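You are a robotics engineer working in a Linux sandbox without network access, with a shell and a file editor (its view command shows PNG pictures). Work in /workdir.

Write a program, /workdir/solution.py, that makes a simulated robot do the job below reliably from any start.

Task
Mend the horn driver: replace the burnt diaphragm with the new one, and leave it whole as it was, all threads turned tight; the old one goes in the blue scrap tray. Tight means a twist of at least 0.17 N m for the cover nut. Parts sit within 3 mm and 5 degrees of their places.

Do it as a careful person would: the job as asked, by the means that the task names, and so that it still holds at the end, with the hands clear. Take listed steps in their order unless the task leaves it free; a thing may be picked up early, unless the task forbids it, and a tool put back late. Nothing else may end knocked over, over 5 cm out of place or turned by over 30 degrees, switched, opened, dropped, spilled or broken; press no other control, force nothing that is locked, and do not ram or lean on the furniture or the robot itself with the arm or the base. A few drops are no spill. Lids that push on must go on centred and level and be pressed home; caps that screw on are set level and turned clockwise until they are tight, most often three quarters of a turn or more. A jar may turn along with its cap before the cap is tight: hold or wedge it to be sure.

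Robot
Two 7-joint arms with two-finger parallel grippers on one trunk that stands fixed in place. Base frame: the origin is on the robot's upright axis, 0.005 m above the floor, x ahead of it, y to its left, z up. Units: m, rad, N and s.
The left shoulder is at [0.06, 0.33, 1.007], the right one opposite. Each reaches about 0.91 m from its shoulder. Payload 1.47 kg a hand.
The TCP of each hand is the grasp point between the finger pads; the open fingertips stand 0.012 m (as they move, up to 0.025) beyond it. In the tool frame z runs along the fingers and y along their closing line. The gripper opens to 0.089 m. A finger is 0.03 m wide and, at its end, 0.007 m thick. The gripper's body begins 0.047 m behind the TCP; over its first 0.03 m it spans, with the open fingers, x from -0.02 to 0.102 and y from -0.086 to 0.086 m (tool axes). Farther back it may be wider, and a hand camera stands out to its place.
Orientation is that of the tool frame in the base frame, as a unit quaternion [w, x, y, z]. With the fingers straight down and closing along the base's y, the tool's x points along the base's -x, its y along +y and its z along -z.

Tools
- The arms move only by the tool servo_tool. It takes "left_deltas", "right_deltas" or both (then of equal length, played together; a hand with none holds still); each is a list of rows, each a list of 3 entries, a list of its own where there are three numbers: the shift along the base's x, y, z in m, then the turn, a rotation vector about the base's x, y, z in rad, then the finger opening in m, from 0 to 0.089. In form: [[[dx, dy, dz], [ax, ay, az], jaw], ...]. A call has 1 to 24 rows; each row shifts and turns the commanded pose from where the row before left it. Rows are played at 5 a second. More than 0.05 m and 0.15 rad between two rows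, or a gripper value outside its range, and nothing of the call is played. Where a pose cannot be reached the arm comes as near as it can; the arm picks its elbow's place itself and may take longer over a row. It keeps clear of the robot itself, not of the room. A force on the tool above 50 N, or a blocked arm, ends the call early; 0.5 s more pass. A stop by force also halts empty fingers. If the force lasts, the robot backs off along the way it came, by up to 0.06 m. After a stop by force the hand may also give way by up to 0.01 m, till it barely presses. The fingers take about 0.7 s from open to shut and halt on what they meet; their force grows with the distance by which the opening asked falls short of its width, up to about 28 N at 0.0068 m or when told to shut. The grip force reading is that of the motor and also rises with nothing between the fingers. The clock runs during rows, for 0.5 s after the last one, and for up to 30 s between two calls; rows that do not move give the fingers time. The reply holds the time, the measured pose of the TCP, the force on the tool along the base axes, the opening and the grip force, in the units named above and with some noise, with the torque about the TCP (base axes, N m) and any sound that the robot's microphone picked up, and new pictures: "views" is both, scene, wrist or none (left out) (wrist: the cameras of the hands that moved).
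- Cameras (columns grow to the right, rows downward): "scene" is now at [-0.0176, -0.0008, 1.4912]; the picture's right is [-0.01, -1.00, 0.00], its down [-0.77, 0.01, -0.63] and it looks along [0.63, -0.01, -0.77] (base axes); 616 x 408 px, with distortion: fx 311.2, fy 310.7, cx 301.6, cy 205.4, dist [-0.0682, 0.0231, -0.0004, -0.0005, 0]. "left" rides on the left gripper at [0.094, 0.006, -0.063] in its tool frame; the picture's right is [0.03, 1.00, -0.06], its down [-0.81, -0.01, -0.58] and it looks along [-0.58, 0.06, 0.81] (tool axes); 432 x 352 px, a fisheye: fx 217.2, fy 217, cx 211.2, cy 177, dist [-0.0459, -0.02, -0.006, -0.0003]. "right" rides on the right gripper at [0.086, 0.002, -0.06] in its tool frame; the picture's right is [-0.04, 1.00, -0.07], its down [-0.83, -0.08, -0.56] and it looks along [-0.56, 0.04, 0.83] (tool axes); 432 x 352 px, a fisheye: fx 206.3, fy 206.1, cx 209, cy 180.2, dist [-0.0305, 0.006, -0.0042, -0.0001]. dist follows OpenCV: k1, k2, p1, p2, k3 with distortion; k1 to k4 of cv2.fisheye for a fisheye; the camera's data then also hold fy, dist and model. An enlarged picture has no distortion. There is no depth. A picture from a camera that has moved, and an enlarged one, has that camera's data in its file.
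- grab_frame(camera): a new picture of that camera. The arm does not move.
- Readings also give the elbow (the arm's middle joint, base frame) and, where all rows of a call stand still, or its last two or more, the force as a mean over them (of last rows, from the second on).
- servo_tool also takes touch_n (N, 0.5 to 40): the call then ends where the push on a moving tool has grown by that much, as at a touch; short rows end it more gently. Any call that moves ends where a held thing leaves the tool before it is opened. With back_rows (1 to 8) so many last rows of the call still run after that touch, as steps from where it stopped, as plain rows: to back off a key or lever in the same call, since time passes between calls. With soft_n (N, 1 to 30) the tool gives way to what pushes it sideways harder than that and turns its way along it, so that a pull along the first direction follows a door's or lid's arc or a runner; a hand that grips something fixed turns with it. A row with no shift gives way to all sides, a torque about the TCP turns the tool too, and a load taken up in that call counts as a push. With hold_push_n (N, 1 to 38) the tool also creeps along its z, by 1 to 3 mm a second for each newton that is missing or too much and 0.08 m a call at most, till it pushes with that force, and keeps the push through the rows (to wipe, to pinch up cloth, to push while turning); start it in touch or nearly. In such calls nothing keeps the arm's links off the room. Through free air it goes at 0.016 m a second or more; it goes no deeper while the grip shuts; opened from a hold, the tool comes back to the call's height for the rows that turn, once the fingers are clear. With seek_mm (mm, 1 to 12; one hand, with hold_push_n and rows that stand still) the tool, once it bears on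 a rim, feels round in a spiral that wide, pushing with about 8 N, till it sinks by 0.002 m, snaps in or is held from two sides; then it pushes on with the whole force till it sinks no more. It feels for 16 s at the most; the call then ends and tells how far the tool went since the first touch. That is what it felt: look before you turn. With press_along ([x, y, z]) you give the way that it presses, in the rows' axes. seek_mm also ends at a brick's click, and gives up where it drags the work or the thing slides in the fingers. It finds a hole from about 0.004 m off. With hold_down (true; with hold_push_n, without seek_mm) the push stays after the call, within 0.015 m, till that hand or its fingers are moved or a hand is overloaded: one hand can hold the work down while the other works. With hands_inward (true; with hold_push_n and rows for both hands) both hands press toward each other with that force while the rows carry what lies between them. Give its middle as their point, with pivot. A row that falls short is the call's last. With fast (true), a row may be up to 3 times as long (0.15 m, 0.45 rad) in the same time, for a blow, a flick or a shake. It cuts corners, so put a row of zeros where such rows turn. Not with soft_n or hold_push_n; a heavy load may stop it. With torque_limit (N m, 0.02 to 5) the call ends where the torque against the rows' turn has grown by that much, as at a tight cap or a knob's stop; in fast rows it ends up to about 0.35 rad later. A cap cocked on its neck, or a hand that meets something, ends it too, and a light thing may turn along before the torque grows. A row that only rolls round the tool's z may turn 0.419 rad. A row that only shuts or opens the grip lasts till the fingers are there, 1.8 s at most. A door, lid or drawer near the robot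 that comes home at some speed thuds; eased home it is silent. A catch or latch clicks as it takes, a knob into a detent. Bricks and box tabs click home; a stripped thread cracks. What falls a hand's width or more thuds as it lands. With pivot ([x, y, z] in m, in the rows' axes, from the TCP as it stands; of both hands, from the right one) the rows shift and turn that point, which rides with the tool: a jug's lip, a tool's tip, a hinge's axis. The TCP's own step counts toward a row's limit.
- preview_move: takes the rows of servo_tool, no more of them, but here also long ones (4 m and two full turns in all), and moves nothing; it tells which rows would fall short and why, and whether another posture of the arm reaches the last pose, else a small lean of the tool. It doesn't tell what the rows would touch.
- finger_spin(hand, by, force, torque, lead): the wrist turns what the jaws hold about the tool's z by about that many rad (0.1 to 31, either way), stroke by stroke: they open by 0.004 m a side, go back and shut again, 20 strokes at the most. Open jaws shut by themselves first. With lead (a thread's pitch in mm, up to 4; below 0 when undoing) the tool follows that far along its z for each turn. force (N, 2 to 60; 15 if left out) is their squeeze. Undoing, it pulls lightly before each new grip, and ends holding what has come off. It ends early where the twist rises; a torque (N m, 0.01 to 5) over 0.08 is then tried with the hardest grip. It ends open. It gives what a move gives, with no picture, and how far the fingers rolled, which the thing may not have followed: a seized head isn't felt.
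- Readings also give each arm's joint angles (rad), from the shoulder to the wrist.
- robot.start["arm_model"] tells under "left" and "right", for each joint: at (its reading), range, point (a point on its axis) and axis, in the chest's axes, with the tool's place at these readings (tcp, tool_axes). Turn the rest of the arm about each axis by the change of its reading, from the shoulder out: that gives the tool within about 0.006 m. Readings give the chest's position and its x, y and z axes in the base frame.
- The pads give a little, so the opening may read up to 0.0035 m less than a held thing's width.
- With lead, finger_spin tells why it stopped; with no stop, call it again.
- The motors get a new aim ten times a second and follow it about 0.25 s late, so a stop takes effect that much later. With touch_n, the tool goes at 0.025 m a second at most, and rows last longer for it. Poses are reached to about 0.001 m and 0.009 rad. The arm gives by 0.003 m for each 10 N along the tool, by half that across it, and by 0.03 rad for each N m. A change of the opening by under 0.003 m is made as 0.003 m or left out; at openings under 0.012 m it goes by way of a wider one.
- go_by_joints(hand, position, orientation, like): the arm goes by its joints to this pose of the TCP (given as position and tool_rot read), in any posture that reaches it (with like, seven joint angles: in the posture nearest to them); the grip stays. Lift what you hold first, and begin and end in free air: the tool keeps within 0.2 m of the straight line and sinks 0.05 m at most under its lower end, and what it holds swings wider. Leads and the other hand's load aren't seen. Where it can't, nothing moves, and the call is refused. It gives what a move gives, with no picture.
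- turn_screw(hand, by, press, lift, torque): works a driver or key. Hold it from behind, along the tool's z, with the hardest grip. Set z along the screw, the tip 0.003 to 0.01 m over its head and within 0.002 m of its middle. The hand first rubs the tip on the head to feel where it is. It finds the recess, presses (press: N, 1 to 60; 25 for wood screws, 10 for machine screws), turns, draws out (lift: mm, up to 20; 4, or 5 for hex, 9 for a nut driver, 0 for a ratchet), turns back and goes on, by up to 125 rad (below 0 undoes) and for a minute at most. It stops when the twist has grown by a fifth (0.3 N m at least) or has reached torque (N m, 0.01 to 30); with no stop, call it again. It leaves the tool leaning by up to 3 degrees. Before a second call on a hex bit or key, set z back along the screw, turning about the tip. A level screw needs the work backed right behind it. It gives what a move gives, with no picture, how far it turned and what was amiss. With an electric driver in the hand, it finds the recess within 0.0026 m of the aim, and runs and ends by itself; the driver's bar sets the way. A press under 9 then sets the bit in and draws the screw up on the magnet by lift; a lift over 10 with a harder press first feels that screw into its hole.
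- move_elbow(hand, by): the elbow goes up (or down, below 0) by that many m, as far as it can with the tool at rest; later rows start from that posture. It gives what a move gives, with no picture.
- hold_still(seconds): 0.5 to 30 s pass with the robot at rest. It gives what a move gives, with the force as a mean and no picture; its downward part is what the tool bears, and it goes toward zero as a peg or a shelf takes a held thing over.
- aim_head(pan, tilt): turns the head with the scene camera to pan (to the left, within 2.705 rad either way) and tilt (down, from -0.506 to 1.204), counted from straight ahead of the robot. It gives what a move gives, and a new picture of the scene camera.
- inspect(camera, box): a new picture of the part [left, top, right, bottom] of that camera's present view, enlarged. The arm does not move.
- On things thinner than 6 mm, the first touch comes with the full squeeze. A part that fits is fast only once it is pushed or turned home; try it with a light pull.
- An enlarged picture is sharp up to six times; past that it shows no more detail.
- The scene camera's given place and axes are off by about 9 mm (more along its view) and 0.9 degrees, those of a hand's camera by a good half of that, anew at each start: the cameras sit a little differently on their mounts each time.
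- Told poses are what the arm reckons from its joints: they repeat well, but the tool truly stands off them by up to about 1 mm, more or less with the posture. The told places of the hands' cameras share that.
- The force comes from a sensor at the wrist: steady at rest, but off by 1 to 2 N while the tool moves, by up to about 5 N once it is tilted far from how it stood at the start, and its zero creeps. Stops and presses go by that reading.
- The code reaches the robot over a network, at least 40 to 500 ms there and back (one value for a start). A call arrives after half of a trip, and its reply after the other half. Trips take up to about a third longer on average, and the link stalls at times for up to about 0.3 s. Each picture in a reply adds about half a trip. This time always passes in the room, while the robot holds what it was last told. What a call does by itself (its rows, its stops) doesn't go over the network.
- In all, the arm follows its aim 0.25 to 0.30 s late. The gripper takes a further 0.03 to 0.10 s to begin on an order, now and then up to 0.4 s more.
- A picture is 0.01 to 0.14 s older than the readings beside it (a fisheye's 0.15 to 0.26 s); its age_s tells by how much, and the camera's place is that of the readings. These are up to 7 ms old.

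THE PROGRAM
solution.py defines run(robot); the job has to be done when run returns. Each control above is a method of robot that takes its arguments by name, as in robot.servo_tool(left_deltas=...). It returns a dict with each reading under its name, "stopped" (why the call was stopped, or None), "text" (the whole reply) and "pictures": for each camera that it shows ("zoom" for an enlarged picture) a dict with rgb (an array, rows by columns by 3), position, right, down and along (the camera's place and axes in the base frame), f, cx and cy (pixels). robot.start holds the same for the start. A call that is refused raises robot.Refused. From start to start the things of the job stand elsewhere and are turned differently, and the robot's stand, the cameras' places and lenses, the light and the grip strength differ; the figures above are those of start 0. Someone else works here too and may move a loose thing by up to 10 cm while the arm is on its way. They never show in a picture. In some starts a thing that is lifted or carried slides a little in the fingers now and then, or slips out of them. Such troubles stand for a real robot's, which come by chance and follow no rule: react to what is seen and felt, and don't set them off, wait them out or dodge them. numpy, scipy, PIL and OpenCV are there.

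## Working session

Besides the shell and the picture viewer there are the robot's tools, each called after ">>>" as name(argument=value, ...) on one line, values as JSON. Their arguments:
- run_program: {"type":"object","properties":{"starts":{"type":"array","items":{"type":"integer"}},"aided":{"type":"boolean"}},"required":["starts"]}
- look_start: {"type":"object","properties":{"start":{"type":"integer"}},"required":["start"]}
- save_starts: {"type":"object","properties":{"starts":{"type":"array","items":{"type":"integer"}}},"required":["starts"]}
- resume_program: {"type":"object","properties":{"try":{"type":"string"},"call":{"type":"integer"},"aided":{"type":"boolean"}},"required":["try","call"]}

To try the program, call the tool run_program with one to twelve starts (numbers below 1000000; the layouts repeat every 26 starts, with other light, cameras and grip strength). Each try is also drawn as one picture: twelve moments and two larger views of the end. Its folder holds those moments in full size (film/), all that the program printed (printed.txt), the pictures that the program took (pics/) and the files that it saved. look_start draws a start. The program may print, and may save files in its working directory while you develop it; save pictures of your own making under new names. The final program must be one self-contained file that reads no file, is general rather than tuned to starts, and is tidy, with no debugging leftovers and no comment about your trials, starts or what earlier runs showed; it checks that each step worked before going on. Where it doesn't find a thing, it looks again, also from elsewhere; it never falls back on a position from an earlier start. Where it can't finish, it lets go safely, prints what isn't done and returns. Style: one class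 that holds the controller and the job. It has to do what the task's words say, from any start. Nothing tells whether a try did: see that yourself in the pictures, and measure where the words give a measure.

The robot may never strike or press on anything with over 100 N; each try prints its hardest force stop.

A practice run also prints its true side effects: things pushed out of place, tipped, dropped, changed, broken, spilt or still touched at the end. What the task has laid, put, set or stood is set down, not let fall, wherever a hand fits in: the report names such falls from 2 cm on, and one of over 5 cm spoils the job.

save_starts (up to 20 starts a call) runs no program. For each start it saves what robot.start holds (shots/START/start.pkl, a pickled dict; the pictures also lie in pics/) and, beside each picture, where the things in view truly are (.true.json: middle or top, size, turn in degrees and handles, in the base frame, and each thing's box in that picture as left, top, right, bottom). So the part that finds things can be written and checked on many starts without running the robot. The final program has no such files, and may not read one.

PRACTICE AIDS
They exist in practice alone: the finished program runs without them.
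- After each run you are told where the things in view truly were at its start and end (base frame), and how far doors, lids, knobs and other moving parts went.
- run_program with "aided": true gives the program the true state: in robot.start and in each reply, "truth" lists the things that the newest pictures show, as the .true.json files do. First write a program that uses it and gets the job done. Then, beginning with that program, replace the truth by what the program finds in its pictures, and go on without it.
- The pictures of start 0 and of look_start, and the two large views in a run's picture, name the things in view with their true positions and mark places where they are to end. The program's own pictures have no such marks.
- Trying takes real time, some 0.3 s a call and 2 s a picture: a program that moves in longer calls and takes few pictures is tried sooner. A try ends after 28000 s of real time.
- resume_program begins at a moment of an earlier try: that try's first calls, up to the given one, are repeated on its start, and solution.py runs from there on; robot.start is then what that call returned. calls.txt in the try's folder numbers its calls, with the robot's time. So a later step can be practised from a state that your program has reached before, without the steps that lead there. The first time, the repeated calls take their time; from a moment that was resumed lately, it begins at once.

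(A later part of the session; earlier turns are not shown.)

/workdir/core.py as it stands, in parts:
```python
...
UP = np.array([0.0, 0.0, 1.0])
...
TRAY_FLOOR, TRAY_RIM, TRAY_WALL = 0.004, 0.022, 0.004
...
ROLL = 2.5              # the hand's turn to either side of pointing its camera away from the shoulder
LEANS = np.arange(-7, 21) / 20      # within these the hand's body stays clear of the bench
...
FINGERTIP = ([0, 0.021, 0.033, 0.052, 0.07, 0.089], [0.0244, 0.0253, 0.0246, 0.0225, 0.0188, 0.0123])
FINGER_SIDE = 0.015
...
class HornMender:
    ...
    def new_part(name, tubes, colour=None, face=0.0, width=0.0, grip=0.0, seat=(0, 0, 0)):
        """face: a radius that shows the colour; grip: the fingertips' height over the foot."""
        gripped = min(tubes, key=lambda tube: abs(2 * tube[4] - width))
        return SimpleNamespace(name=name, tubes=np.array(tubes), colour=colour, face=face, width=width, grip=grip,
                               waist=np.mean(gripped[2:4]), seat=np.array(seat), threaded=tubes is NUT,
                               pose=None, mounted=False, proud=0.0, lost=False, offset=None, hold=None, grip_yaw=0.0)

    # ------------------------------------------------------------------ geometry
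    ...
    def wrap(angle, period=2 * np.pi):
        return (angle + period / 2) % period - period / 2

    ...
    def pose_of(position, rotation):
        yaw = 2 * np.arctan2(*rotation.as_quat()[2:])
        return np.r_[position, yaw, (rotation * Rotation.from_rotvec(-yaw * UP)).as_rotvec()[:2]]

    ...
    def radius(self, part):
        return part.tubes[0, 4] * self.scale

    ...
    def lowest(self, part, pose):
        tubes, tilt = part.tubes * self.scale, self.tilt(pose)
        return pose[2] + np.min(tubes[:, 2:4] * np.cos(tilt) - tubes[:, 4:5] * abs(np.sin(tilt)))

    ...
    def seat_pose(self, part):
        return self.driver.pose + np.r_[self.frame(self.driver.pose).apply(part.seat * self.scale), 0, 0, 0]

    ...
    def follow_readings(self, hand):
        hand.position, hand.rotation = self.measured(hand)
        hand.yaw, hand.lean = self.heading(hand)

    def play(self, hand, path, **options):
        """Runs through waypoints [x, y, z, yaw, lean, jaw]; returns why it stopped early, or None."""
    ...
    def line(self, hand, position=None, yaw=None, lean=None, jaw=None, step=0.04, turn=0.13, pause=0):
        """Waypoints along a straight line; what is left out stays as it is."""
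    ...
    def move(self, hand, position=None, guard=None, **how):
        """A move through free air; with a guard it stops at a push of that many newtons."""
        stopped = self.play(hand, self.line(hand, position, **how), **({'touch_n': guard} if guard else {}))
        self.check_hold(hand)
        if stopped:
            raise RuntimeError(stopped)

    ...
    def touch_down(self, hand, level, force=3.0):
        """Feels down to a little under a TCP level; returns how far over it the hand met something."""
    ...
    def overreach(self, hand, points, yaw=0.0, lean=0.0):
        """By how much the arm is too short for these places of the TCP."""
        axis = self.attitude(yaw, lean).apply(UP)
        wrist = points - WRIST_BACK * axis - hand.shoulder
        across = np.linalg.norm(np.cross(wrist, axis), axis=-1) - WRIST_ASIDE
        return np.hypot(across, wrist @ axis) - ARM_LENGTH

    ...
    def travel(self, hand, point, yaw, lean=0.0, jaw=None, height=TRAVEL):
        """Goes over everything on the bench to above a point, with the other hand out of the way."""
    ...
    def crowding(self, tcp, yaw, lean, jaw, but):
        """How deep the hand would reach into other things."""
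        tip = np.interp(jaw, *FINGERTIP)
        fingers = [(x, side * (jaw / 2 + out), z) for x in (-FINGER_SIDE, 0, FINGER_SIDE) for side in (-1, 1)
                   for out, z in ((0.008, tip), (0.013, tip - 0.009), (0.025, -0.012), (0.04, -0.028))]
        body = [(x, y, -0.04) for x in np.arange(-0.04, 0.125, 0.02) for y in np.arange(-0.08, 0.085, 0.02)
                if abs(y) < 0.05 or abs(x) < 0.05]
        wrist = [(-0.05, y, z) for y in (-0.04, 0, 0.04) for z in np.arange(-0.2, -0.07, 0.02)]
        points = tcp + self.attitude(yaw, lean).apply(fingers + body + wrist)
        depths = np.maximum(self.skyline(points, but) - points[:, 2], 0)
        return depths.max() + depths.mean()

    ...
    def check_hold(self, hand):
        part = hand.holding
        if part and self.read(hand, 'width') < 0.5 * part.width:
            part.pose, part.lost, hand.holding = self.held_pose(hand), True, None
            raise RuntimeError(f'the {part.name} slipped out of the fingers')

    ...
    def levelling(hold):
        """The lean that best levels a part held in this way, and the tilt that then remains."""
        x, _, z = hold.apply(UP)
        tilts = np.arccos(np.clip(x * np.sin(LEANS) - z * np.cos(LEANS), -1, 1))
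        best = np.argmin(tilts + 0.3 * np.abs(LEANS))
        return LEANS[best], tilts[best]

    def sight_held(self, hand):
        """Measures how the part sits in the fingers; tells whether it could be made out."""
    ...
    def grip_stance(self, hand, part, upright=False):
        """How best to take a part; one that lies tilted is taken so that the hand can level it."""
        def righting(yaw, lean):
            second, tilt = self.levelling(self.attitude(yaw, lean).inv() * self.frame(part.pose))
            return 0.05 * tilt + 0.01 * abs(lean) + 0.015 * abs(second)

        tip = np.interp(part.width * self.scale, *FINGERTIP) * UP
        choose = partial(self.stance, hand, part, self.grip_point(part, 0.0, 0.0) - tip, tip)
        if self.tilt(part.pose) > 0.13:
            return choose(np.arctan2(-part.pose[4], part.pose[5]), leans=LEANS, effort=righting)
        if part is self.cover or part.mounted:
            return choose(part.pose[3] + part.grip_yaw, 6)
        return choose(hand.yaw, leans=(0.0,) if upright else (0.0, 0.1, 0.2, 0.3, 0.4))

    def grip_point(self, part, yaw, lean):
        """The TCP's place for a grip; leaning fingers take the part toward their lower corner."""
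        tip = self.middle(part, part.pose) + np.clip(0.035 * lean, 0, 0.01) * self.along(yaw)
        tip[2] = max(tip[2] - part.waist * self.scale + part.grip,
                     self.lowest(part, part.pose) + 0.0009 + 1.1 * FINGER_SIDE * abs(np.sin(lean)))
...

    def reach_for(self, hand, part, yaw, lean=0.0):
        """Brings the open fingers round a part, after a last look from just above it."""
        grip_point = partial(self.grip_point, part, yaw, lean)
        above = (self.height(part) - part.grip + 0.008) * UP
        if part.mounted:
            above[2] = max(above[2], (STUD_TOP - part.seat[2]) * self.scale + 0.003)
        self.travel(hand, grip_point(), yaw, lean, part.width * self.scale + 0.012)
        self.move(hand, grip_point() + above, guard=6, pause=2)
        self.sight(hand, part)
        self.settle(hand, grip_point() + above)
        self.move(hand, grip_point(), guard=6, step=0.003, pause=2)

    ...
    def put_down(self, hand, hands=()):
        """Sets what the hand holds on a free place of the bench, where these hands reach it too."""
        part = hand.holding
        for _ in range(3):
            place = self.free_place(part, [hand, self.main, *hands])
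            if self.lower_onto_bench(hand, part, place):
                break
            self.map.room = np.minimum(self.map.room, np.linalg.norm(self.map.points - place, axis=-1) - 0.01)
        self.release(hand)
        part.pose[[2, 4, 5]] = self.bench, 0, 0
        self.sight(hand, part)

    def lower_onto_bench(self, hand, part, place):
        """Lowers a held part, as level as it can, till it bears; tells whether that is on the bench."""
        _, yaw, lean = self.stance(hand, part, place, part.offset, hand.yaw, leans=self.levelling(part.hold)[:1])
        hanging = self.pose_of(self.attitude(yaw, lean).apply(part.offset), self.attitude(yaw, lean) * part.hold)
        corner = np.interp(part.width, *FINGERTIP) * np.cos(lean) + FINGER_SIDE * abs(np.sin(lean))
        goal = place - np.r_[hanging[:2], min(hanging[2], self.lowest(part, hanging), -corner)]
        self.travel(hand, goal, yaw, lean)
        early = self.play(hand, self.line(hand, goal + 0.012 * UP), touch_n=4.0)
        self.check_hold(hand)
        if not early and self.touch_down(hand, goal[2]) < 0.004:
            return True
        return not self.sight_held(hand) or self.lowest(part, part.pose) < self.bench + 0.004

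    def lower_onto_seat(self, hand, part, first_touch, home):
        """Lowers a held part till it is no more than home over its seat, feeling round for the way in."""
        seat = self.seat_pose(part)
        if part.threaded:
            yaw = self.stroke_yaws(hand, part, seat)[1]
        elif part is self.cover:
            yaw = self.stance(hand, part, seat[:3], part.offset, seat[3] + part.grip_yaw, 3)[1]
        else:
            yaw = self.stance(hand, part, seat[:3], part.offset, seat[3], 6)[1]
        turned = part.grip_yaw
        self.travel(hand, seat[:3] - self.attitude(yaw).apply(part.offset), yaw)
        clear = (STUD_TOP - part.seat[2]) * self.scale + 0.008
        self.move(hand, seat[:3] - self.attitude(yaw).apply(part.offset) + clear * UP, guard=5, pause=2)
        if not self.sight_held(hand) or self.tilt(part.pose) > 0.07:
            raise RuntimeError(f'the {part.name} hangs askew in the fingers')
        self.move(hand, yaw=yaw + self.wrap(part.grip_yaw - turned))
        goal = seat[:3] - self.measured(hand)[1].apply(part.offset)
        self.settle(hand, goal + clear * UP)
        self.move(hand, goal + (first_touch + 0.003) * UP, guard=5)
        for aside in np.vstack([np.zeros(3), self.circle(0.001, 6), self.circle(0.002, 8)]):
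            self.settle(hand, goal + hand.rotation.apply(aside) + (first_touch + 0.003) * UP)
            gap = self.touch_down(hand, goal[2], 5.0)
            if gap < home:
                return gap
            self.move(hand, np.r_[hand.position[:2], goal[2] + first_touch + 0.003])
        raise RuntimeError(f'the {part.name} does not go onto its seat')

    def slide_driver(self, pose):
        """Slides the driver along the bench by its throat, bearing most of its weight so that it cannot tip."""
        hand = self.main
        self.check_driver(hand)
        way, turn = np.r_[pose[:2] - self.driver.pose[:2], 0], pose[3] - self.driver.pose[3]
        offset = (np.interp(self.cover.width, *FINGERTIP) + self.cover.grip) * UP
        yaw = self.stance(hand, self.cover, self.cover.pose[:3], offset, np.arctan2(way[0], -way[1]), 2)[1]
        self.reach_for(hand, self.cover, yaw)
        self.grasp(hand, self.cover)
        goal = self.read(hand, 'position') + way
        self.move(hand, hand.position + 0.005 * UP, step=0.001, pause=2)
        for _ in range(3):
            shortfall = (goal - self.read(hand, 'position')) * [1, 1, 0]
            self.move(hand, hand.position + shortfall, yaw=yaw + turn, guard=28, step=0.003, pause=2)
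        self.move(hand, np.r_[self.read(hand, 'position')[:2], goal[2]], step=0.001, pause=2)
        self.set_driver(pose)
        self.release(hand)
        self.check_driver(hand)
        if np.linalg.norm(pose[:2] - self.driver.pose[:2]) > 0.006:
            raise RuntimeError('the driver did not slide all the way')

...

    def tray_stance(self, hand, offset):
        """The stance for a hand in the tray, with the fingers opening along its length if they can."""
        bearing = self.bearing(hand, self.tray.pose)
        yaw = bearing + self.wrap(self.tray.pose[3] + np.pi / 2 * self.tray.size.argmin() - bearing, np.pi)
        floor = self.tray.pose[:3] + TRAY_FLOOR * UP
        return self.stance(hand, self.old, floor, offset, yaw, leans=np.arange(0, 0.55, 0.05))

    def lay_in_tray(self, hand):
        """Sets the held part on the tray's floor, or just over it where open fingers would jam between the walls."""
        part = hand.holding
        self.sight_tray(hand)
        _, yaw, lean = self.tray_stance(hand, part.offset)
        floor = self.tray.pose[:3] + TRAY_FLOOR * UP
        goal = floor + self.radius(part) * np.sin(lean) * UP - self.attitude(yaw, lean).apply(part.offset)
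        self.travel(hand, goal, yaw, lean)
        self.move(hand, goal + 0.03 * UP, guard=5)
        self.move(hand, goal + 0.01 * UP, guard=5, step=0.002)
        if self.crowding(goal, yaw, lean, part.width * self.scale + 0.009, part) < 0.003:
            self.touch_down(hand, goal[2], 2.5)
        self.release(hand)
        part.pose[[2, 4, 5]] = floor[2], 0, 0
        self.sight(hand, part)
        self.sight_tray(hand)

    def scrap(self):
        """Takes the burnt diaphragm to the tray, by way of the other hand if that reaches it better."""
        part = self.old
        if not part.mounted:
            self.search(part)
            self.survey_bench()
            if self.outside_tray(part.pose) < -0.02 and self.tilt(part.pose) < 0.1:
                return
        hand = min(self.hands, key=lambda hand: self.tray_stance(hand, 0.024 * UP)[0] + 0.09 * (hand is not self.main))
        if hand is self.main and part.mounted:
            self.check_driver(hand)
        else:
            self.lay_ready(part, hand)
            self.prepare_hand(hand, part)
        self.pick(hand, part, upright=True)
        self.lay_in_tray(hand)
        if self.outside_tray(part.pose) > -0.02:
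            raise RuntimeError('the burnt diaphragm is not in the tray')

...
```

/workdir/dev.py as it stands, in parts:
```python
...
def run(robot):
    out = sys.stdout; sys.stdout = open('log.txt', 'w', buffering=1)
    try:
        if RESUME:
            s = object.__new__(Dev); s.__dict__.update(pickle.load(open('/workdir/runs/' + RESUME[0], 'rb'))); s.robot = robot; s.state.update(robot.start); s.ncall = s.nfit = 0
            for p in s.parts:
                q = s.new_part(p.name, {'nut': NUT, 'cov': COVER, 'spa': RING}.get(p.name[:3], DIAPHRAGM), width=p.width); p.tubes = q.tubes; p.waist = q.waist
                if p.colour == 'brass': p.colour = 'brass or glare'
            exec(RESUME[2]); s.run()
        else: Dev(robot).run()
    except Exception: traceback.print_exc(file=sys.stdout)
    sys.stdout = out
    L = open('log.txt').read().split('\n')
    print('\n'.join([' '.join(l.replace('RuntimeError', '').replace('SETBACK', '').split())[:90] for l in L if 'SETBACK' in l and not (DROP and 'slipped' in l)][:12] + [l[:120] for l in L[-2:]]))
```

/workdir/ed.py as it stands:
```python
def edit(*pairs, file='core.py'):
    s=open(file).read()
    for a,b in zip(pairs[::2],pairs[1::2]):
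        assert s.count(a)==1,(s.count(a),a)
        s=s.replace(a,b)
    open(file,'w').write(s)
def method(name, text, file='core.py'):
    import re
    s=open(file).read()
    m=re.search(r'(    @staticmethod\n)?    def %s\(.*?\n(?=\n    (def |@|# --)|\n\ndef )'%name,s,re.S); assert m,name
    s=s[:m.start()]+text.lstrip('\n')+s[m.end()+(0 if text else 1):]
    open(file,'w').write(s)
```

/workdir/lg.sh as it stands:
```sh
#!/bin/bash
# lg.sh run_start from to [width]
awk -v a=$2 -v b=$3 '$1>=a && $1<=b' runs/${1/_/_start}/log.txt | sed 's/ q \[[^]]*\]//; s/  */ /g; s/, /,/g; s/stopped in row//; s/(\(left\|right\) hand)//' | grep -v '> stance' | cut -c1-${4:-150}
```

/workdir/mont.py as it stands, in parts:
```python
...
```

```bash
cd /workdir && sed -i "s/| grep -v '> stance' /| grep -v '> stance\\\\|< touch\\\\|> stroke_y\\\\|> free_pl' | sed 's\/ M \\\\[[^]]*\\\\]\/\/' /" lg.sh; ./lg.sh 022_1 0 15 150;  ./lg.sh 022_1 97 103 150; python3 off.py 4 330 022_1:3,4,5
```

```text
 0 911.7 ===== tighten nut 2
 0 911.7 > search nut 2
 1 916.3 . l 18 {} [0.6509,0.4169,0.9924] F [-0.3,-0.2,-0.6] w 0.0887 0.0 
 2 916.3 fit#1 search nut 2 (0,1) [ 0.7026 0.3403 0.8188 -0.0131 0. 0. ] score 0.59 err [-52.4 -0.7 -0.2] tilt 0
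 2 916.3 > examine left nut 2 [0.7026 0.3403 0.8293]
 3 921.2 . l 9 {} [0.7184,0.3277,0.9028] F [-0.5,-0.3,-0.5] w 0.0887 0.1 
 5 926.2 . l 16 {} [0.6871,0.3278,0.9024] F [-0.6,-0.2,-0.8] w 0.0887 0.2 
 6 926.2 fit#2 examine nut 2 (0,1,2,4,5) [ 0.6912 0.3583 0.8216 -0.0131 1.1617 0.9624] score 0.28 err [-63.8 17.3 2.6] tilt 0
 6 926.2 fit#3 search nut 2 (0,1) [ 0.6514 0.4136 0.7522 -0.0131 0. 0. ] score 0.53 err [4.4 2.6 4.2] tilt 90
 6 926.2 > examine left nut 2 [0.6514 0.4136 0.7626]
 7 937.4 . l 24 {} [0.6549,0.3854,0.9021] F [-0.5,-0.2,-0.3] w 0.0887 0.1 
 8 942.0 . l 18 {} [0.6345,0.4232,0.9022] F [-0.2,-0.4,-0.3] w 0.0887 0.0 
 10 947.0 . l 16 {} [0.665,0.4287,0.9024] F [-0.1,-0.4,-0.5] w 0.0887 0.1 
 11 947.0 fit#4 examine nut 2 (0,1,2,4,5) [ 0.6408 0.417 0.7631 -0.0131 1.0331 1.2446] score 0.52 err [-6.2 6. 15.1] tilt 90
 11 947.0 < examine [ 0.6408 0.417 0.7631 -0.0131 1.0331 1.2446]
 11 947.0 < stance ((0.05856009059026401),(-0.6928165913820304),(0.2))
 11 947.0 < stance ((3.410986833155561),(0.877979735412866),(1.0))
 11 947.0 > pick left nut 2
 11 947.0 < stance ((0.05856009059026401),(-0.6928165913820304),(0.2))
 12 955.3 . l 14 {} [0.6509,0.4085,0.8927] F [-0.3,0.2,0.1] w 0.0328 0.0 
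 13 960.4 . l 5 {'touch_n': 6} [0.6507,0.4088,0.8029] F [0.1,-0.5,-0.1] w 0.0328 0.0 
 14 960.4 SETBACK pick RuntimeError('the nut 2 is not where it was')
 14 960.4 > make_safe
 15 962.8 . l 2 {} [0.6508,0.4088,0.8031] F [0.1,-0.4,0.1] w 0.042 0.1 
 97 1201.1 . l 22 {} [0.6341,0.4209,0.9031] F [0.3,-0.4,-0.8] w 0.0887 0.0 
 99 1206.1 . l 16 {} [0.6658,0.4261,0.9025] F [-0.1,-0.6,-0.7] w 0.0887 0.0 
 100 1206.1 fit#26 examine nut 2 (0,1,2,4,5) [ 0.6412 0.4162 0.7623 -0.0131 0.9457 1.2435] score 0.50 err [-5.8 5.2 14.3] tilt 90
 100 1206.1 < examine [ 0.6412 0.4162 0.7623 -0.0131 0.9457 1.2435]
 100 1206.1 < stance ((0.05872617679133533),(-0.6502028325166103),(0.25))
 100 1206.1 < stance ((3.4161474202227753),(0.9205934942782863),(1.0))
 100 1206.1 > pick left nut 2
 100 1206.1 < stance ((0.05872617679133533),(-0.6502028325166103),(0.25))
 101 1214.2 . l 14 {} [0.6521,0.4084,0.8933] F [0.4,-0.9,-0.1] w 0.0328 0.0 
 102 1217.7 . l 5 {'touch_n': 6} [0.6509,0.4089,0.8392] F [-0.2,-0.8,0.2] w 0.0328 0.2  3 : the force on the tool changed by as much
 102 1217.7 SETBACK pick RuntimeError(" 3 : the force on the tool changed by as much as was asked; the commanded pose now lies on the row's line,as fa
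 102 1217.7 ===== let go
 102 1217.7 > make_safe
 103 1219.4 . l 2 {} [0.651,0.4079,0.8394] F [0.5,-1.1,-0.6] w 0.042 0.0 
```

View /workdir/m.png

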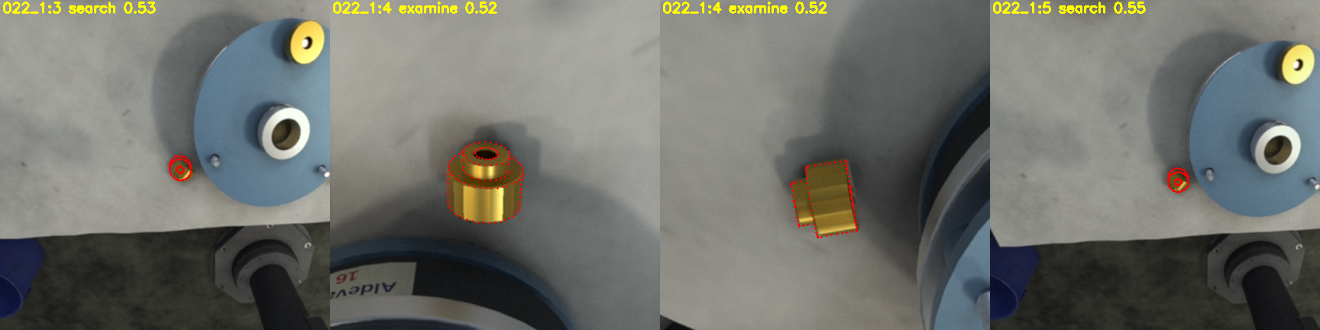

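```bash
cd /workdir && cat > p11.py <<'EOF'
from ed import *
method('stance', '''
    def stance(self, hand, part, tcp_for, yaw, count=24, leans=(0.0,), effort=lambda yaw, lean: 0.3 * abs(lean)):
        """The cost, yaw and lean of the best way to stand at the place that tcp_for gives for a yaw and lean.

        The yaws tried are count even steps round from the given one."""
        choices, bearing = [], self.bearing(hand, tcp_for(yaw, 0.0))
        for turn in self.wrap(2 * np.pi / count * np.arange(count)):
            roll = self.wrap(yaw + turn - bearing)
            for lean in leans:
                if abs(roll) < (ROLL + 0.1 if lean < 0.52 else 1.0):
                    tcp = tcp_for(bearing + roll, lean)
                    cost = (50 * max(0, self.overreach(hand, tcp + 0.025 * UP, bearing + roll, lean))
                            + 10 * self.crowding(tcp, bearing + roll, lean, part.width * self.scale + 0.01, part)
                            + effort(bearing + roll, lean) + 0.006 * abs(turn) + 0.001 * roll ** 2)
                    choices.append((cost, bearing + roll, lean))
        return min(choices)
''')
edit('''        """How deep the hand would reach into other things."""''', '''        """How deep the hand, or its camera's line of sight, would reach into other things."""''',
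'''        points = tcp + self.attitude(yaw, lean).apply(fingers + body + wrist)
''','''        sight = [(x, 0, 0.015 - x) for x in np.arange(0.02, 0.06, 0.01)]
        points = tcp + self.attitude(yaw, lean).apply(fingers + body + wrist + sight)
''','''        tip = np.interp(part.width * self.scale, *FINGERTIP) * UP
        choose = partial(self.stance, hand, part, self.grip_point(part, 0.0, 0.0) - tip, tip)
''','''        choose = partial(self.stance, hand, part, partial(self.grip_point, part))
''', "else (0.0, 0.1, 0.2, 0.3, 0.4))", "else LEANS[LEANS < 0.42])",
'''    def reach_for(self''', '''    def setting_point(self, part, place, yaw, lean=0.0):
        """The TCP's place at which a held part, or else a corner of the fingers, comes down on a place."""
        attitude = self.attitude(yaw, lean)
        hanging = self.pose_of(attitude.apply(part.offset), attitude * part.hold)
        corner = np.interp(part.width * self.scale, *FINGERTIP) * np.cos(lean) + FINGER_SIDE * abs(np.sin(lean))
        return place[:3] - np.r_[hanging[:2], min(hanging[2], self.lowest(part, hanging), -corner)]

    def reach_for(self''',
"pose=None, mounted=False, proud=0.0, lost=False, offset=None, hold=None, grip_yaw=0.0)",
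"pose=None, mounted=False, proud=0.0, lost=False,\n                               offset=0.024 * UP, hold=Rotation.from_rotvec([np.pi, 0, 0]), grip_yaw=0.0)",
'''        seat = self.seat_pose(part)
        if part.threaded:
''','''        seat = self.seat_pose(part)
        tcp_for = partial(self.setting_point, part, seat)
        if part.threaded:
''', "self.stance(hand, part, seat[:3], part.offset, seat[3] + part.grip_yaw, 3)", "self.stance(hand, part, tcp_for, seat[3] + part.grip_yaw, 3)",
"self.stance(hand, part, seat[:3], part.offset, seat[3], 6)", "self.stance(hand, part, tcp_for, seat[3], 6)",
"self.travel(hand, seat[:3] - self.attitude(yaw).apply(part.offset), yaw)", "self.travel(hand, tcp_for(yaw), yaw)",
"self.move(hand, seat[:3] - self.attitude(yaw).apply(part.offset) + clear * UP,", "self.move(hand, tcp_for(yaw) + clear * UP,",
'''        offset = (np.interp(self.cover.width, *FINGERTIP) + self.cover.grip) * UP
        yaw = self.stance(hand, self.cover, self.cover.pose[:3], offset, np.arctan2(way[0], -way[1]), 2)[1]
''','''        yaw = self.stance(hand, self.cover, partial(self.grip_point, self.cover), np.arctan2(way[0], -way[1]), 2)[1]
''','''        _, yaw, lean = self.tray_stance(hand, part.offset)
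''','''        _, yaw, lean = self.tray_stance(hand)
''', "goal = floor + self.radius(part) * np.sin(lean) * UP - self.attitude(yaw, lean).apply(part.offset)", "goal = self.setting_point(part, floor, yaw, lean)",
"self.tray_stance(hand, 0.024 * UP)", "self.tray_stance(hand)")
method('tray_stance', '''
    def tray_stance(self, hand):
        """The stance for a hand in the tray, with the fingers opening along its length if they can."""
        bearing = self.bearing(hand, self.tray.pose)
        yaw = bearing + self.wrap(self.tray.pose[3] + np.pi / 2 * self.tray.size.argmin() - bearing, np.pi)
        tcp_for = partial(self.setting_point, self.old, self.tray.pose[:3] + TRAY_FLOOR * UP)
        return self.stance(hand, self.old, tcp_for, yaw, leans=np.arange(0, 0.55, 0.05))
''')
method('lower_onto_bench', '''
    def lower_onto_bench(self, hand, part, place):
        """Lowers a held part, as level as it can be, till it bears; tells whether that is on the bench."""
        tcp_for = partial(self.setting_point, part, place)
        _, yaw, lean = self.stance(hand, part, tcp_for, hand.yaw, leans=self.levelling(part.hold)[:1])
        goal = tcp_for(yaw, lean)
        self.travel(hand, goal, yaw, lean)
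        early = self.play(hand, self.line(hand, goal + 0.012 * UP), touch_n=4.0)
        self.check_hold(hand)
        if not early and self.touch_down(hand, goal[2]) < 0.004:
            return True
        return not self.sight_held(hand) or self.lowest(part, part.pose) < self.bench + 0.004
''')
edit("                if p.colour == 'brass'", "                p.__dict__.setdefault('hold', q.hold); p.__dict__.setdefault('offset', q.offset)\n                if p.colour == 'brass'", file='dev.py')
EOF
python3 p11.py; cat core.py dev.py > solution.py; cat >> solution.py <<'EOF'
RESUME = ('017_start1/s0358.pkl', 'tighten nut 2', 's.follow_readings(s.main); s.main.lean = 0.0; s.main.jaw = 0.01; s.nuts[1].lost = True')
EOF
```

```text
(no output)
```

>>> resume_program(try="017_start1", call=371, aided=true)

```text
start 1: the program ran to its end; ended at 1253 s after 113 calls; force stops 0; side effects: none; picture: runs/023_start1/film.png
truly, at the start (base frame, m): horn driver magnet middle [0.718, 0.341, 0.791], turned -91.0 degrees; new diaphragm middle [0.756, 0.23, 0.76], turned 172.0 degrees; throat cover middle [0.717, 0.341, 0.825], turned -91.0 degrees; cover nut middle [0.77, 0.341, 0.827], turned -91.0 degrees; cover nut middle [0.692, 0.387, 0.827], turned -91.0 degrees; cover nut middle [0.691, 0.297, 0.827], turned 77.0 degrees; blue scrap tray top [0.78, 0.077, 0.757], turned -84.0 degrees
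truly, at the end (base frame, m): horn driver magnet middle [0.703, 0.342, 0.791], turned -91.0 degrees; throat cover middle [0.704, 0.342, 0.825], turned -91.0 degrees; cover nut middle [0.755, 0.341, 0.827], turned 85.0 degrees; cover nut middle [0.647, 0.411, 0.762], turned 53.0 degrees; cover nut middle [0.681, 0.07, 0.761], turned 163.0 degrees; burnt diaphragm middle [0.78, 0.075, 0.764], turned -85.0 degrees; blue scrap tray top [0.78, 0.077, 0.757], turned -84.0 degrees
truly, parts that move: supply power switch turns from -11 (shut) to 11 (open) degrees: -11 at the start, -11 to -11 on the way, -11 at the end; supply volts knob turns from -135 (shut) to 135 (open) degrees: -135 at the start, -135 to -135 on the way, -135 at the end
14 960.5 pick ('the nut 2 is not where it was')
26 995.7 pick ('the nut 2 is not where it was')
43 1048.4 pick ('the nut 2 is not where it was')
55 1083.2 pick ('the nut 2 is not where it was')
67 1118.7 pick ('the nut 2 is not where it was')
84 1171.6 pick ('the nut 2 is not where it was')
96 1207.0 pick ('the nut 2 is not where it was')
108 1242.2 pick ('the nut 2 is not where it was')
Not done: tighten nut 2, tighten nut 3, put the driver back in its place, see that the burnt diaphragm is still in the t
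```

```bash
cd /workdir; ./lg.sh 023_1 0 15; ls runs/023_start1 runs/023_start1/pics | head -80; cat lg.sh
```

```text
 0 911.7 ===== tighten nut 2
 0 911.7 > search nut 2
 1 916.3 . l 18 {} [0.6509,0.4169,0.9924] F [-0.3,-0.2,-0.6] w 0.0887 0.0 
 2 916.3 fit#1 search nut 2 (0,1) [ 0.7026 0.3403 0.8188 -0.0131 0. 0. ] score 0.59 err [-52.4 -0.7 -0.2] tilt 0
 2 916.3 > examine left nut 2 [0.7026 0.3403 0.8293]
 3 921.1 . l 9 {} [0.7183,0.3277,0.9027] F [-0.3,-0.5,-0.4] w 0.0887 0.1 
 5 926.1 . l 16 {} [0.6868,0.3279,0.9023] F [-0.6,-0.3,-0.5] w 0.0887 0.2 
 6 926.1 fit#2 examine nut 2 (0,1,2,4,5) [ 0.7041 0.3533 0.7897 -0.0131 0.057 -0.0057] score 0.26 err [-50.9 12.3 -29.3] tilt 0
 6 926.1 fit#3 search nut 2 (0,1) [ 0.6514 0.4136 0.7522 -0.0131 0. 0. ] score 0.53 err [4.4 2.6 4.2] tilt 90
 6 926.1 > examine left nut 2 [0.6514 0.4136 0.7626]
 7 937.0 . l 24 {} [0.6557,0.3854,0.9028] F [-0.3,-0.2,-0.1] w 0.0887 0.1 
 8 941.6 . l 18 {} [0.6337,0.4231,0.9023] F [-0.1,-0.2,-0.5] w 0.0887 0.0 
 10 946.6 . l 16 {} [0.6651,0.4283,0.9025] F [-0.1,-0.5,-0.2] w 0.0887 0.1 
 11 946.6 fit#4 examine nut 2 (0,1,2,4,5) [ 0.6408 0.4169 0.7633 -0.0131 1.0315 1.2588] score 0.53 err [-6.2 5.9 15.3] tilt 90
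 11 946.6 < examine [ 0.6408 0.4169 0.7633 -0.0131 1.0315 1.2588]
 11 946.6 < stance ((0.07712003076052676),(-0.9482779490516007),(0.45))
 11 946.6 < stance ((3.922843685986376),(0.8843177655424472),(1.0))
 11 946.6 > pick left nut 2
 11 946.6 < stance ((0.07712003076052676),(-0.9482779490516007),(0.45))
 12 955.6 . l 17 {} [0.6484,0.4108,0.8925] F [-0.3,-0.5,0.1] w 0.0328 0.0 
 13 960.5 . l 5 {'touch_n': 6} [0.6483,0.4111,0.805] F [0.2,-0.4,0.6] w 0.0328 0.0 
 14 960.5 fit#5 sight nut 2 (0,1) [ 0.6411 0.4171 0.7633 -0.0131 1.0315 1.2588] score 0.20 err [-5.9 6.1 15.3] tilt 90
 14 960.5 SETBACK pick RuntimeError('the nut 2 is not where it was')
 14 960.5 > make_safe
 15 963.0 . l 2 {} [0.6483,0.4112,0.805] F [0.1,-0.6,0.5] w 0.042 0.1 
runs/023_start1:
calls.txt
f001.pkl
f002.pkl
f003.pkl
f004.pkl
f005.pkl
f006.pkl
f007.pkl
f008.pkl
f009.pkl
f010.pkl
f011.pkl
f012.pkl
f013.pkl
f014.pkl
f015.pkl
f016.pkl
f017.pkl
f018.pkl
f019.pkl
f020.pkl
f021.pkl
f022.pkl
f023.pkl
f024.pkl
f025.pkl
f026.pkl
f027.pkl
f028.pkl
f029.pkl
f030.pkl
film
film.png
log.txt
pics
printed.txt
s0000.pkl
s0108.pkl
s0110.pkl
s0113.pkl
solution.py

runs/023_start1/pics:
428_zoom.json
428_zoom.png
430_zoom.json
430_zoom.png
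432_zoom.json
432_zoom.png
435_zoom.json
435_zoom.png
437_zoom.json
437_zoom.png
441_zoom.json
441_zoom.png
446_zoom.json
446_zoom.png
448_zoom.json
448_zoom.png
450_zoom.json
450_zoom.png
453_zoom.json
453_zoom.png
458_zoom.json
458_zoom.png
460_zoom.json
460_zoom.png
463_zoom.json
463_zoom.png
466_zoom.json
466_zoom.png
468_zoom.json
468_zoom.png
471_zoom.json
471_zoom.png
476_zoom.json
476_zoom.png
478_zoom.json
478_zoom.png
#!/bin/bash
# lg.sh run_start from to [width]
awk -v a=$2 -v b=$3 '$1>=a && $1<=b' runs/${1/_/_start}/log.txt | sed 's/ q \[[^]]*\]//; s/  */ /g; s/, /,/g; s/stopped in row//; s/(\(left\|right\) hand)//' | grep -v '> stance\|< touch\|> stroke_y\|> free_pl' | sed 's/ M \[[^]]*\]//' | cut -c1-${4:-150}
```

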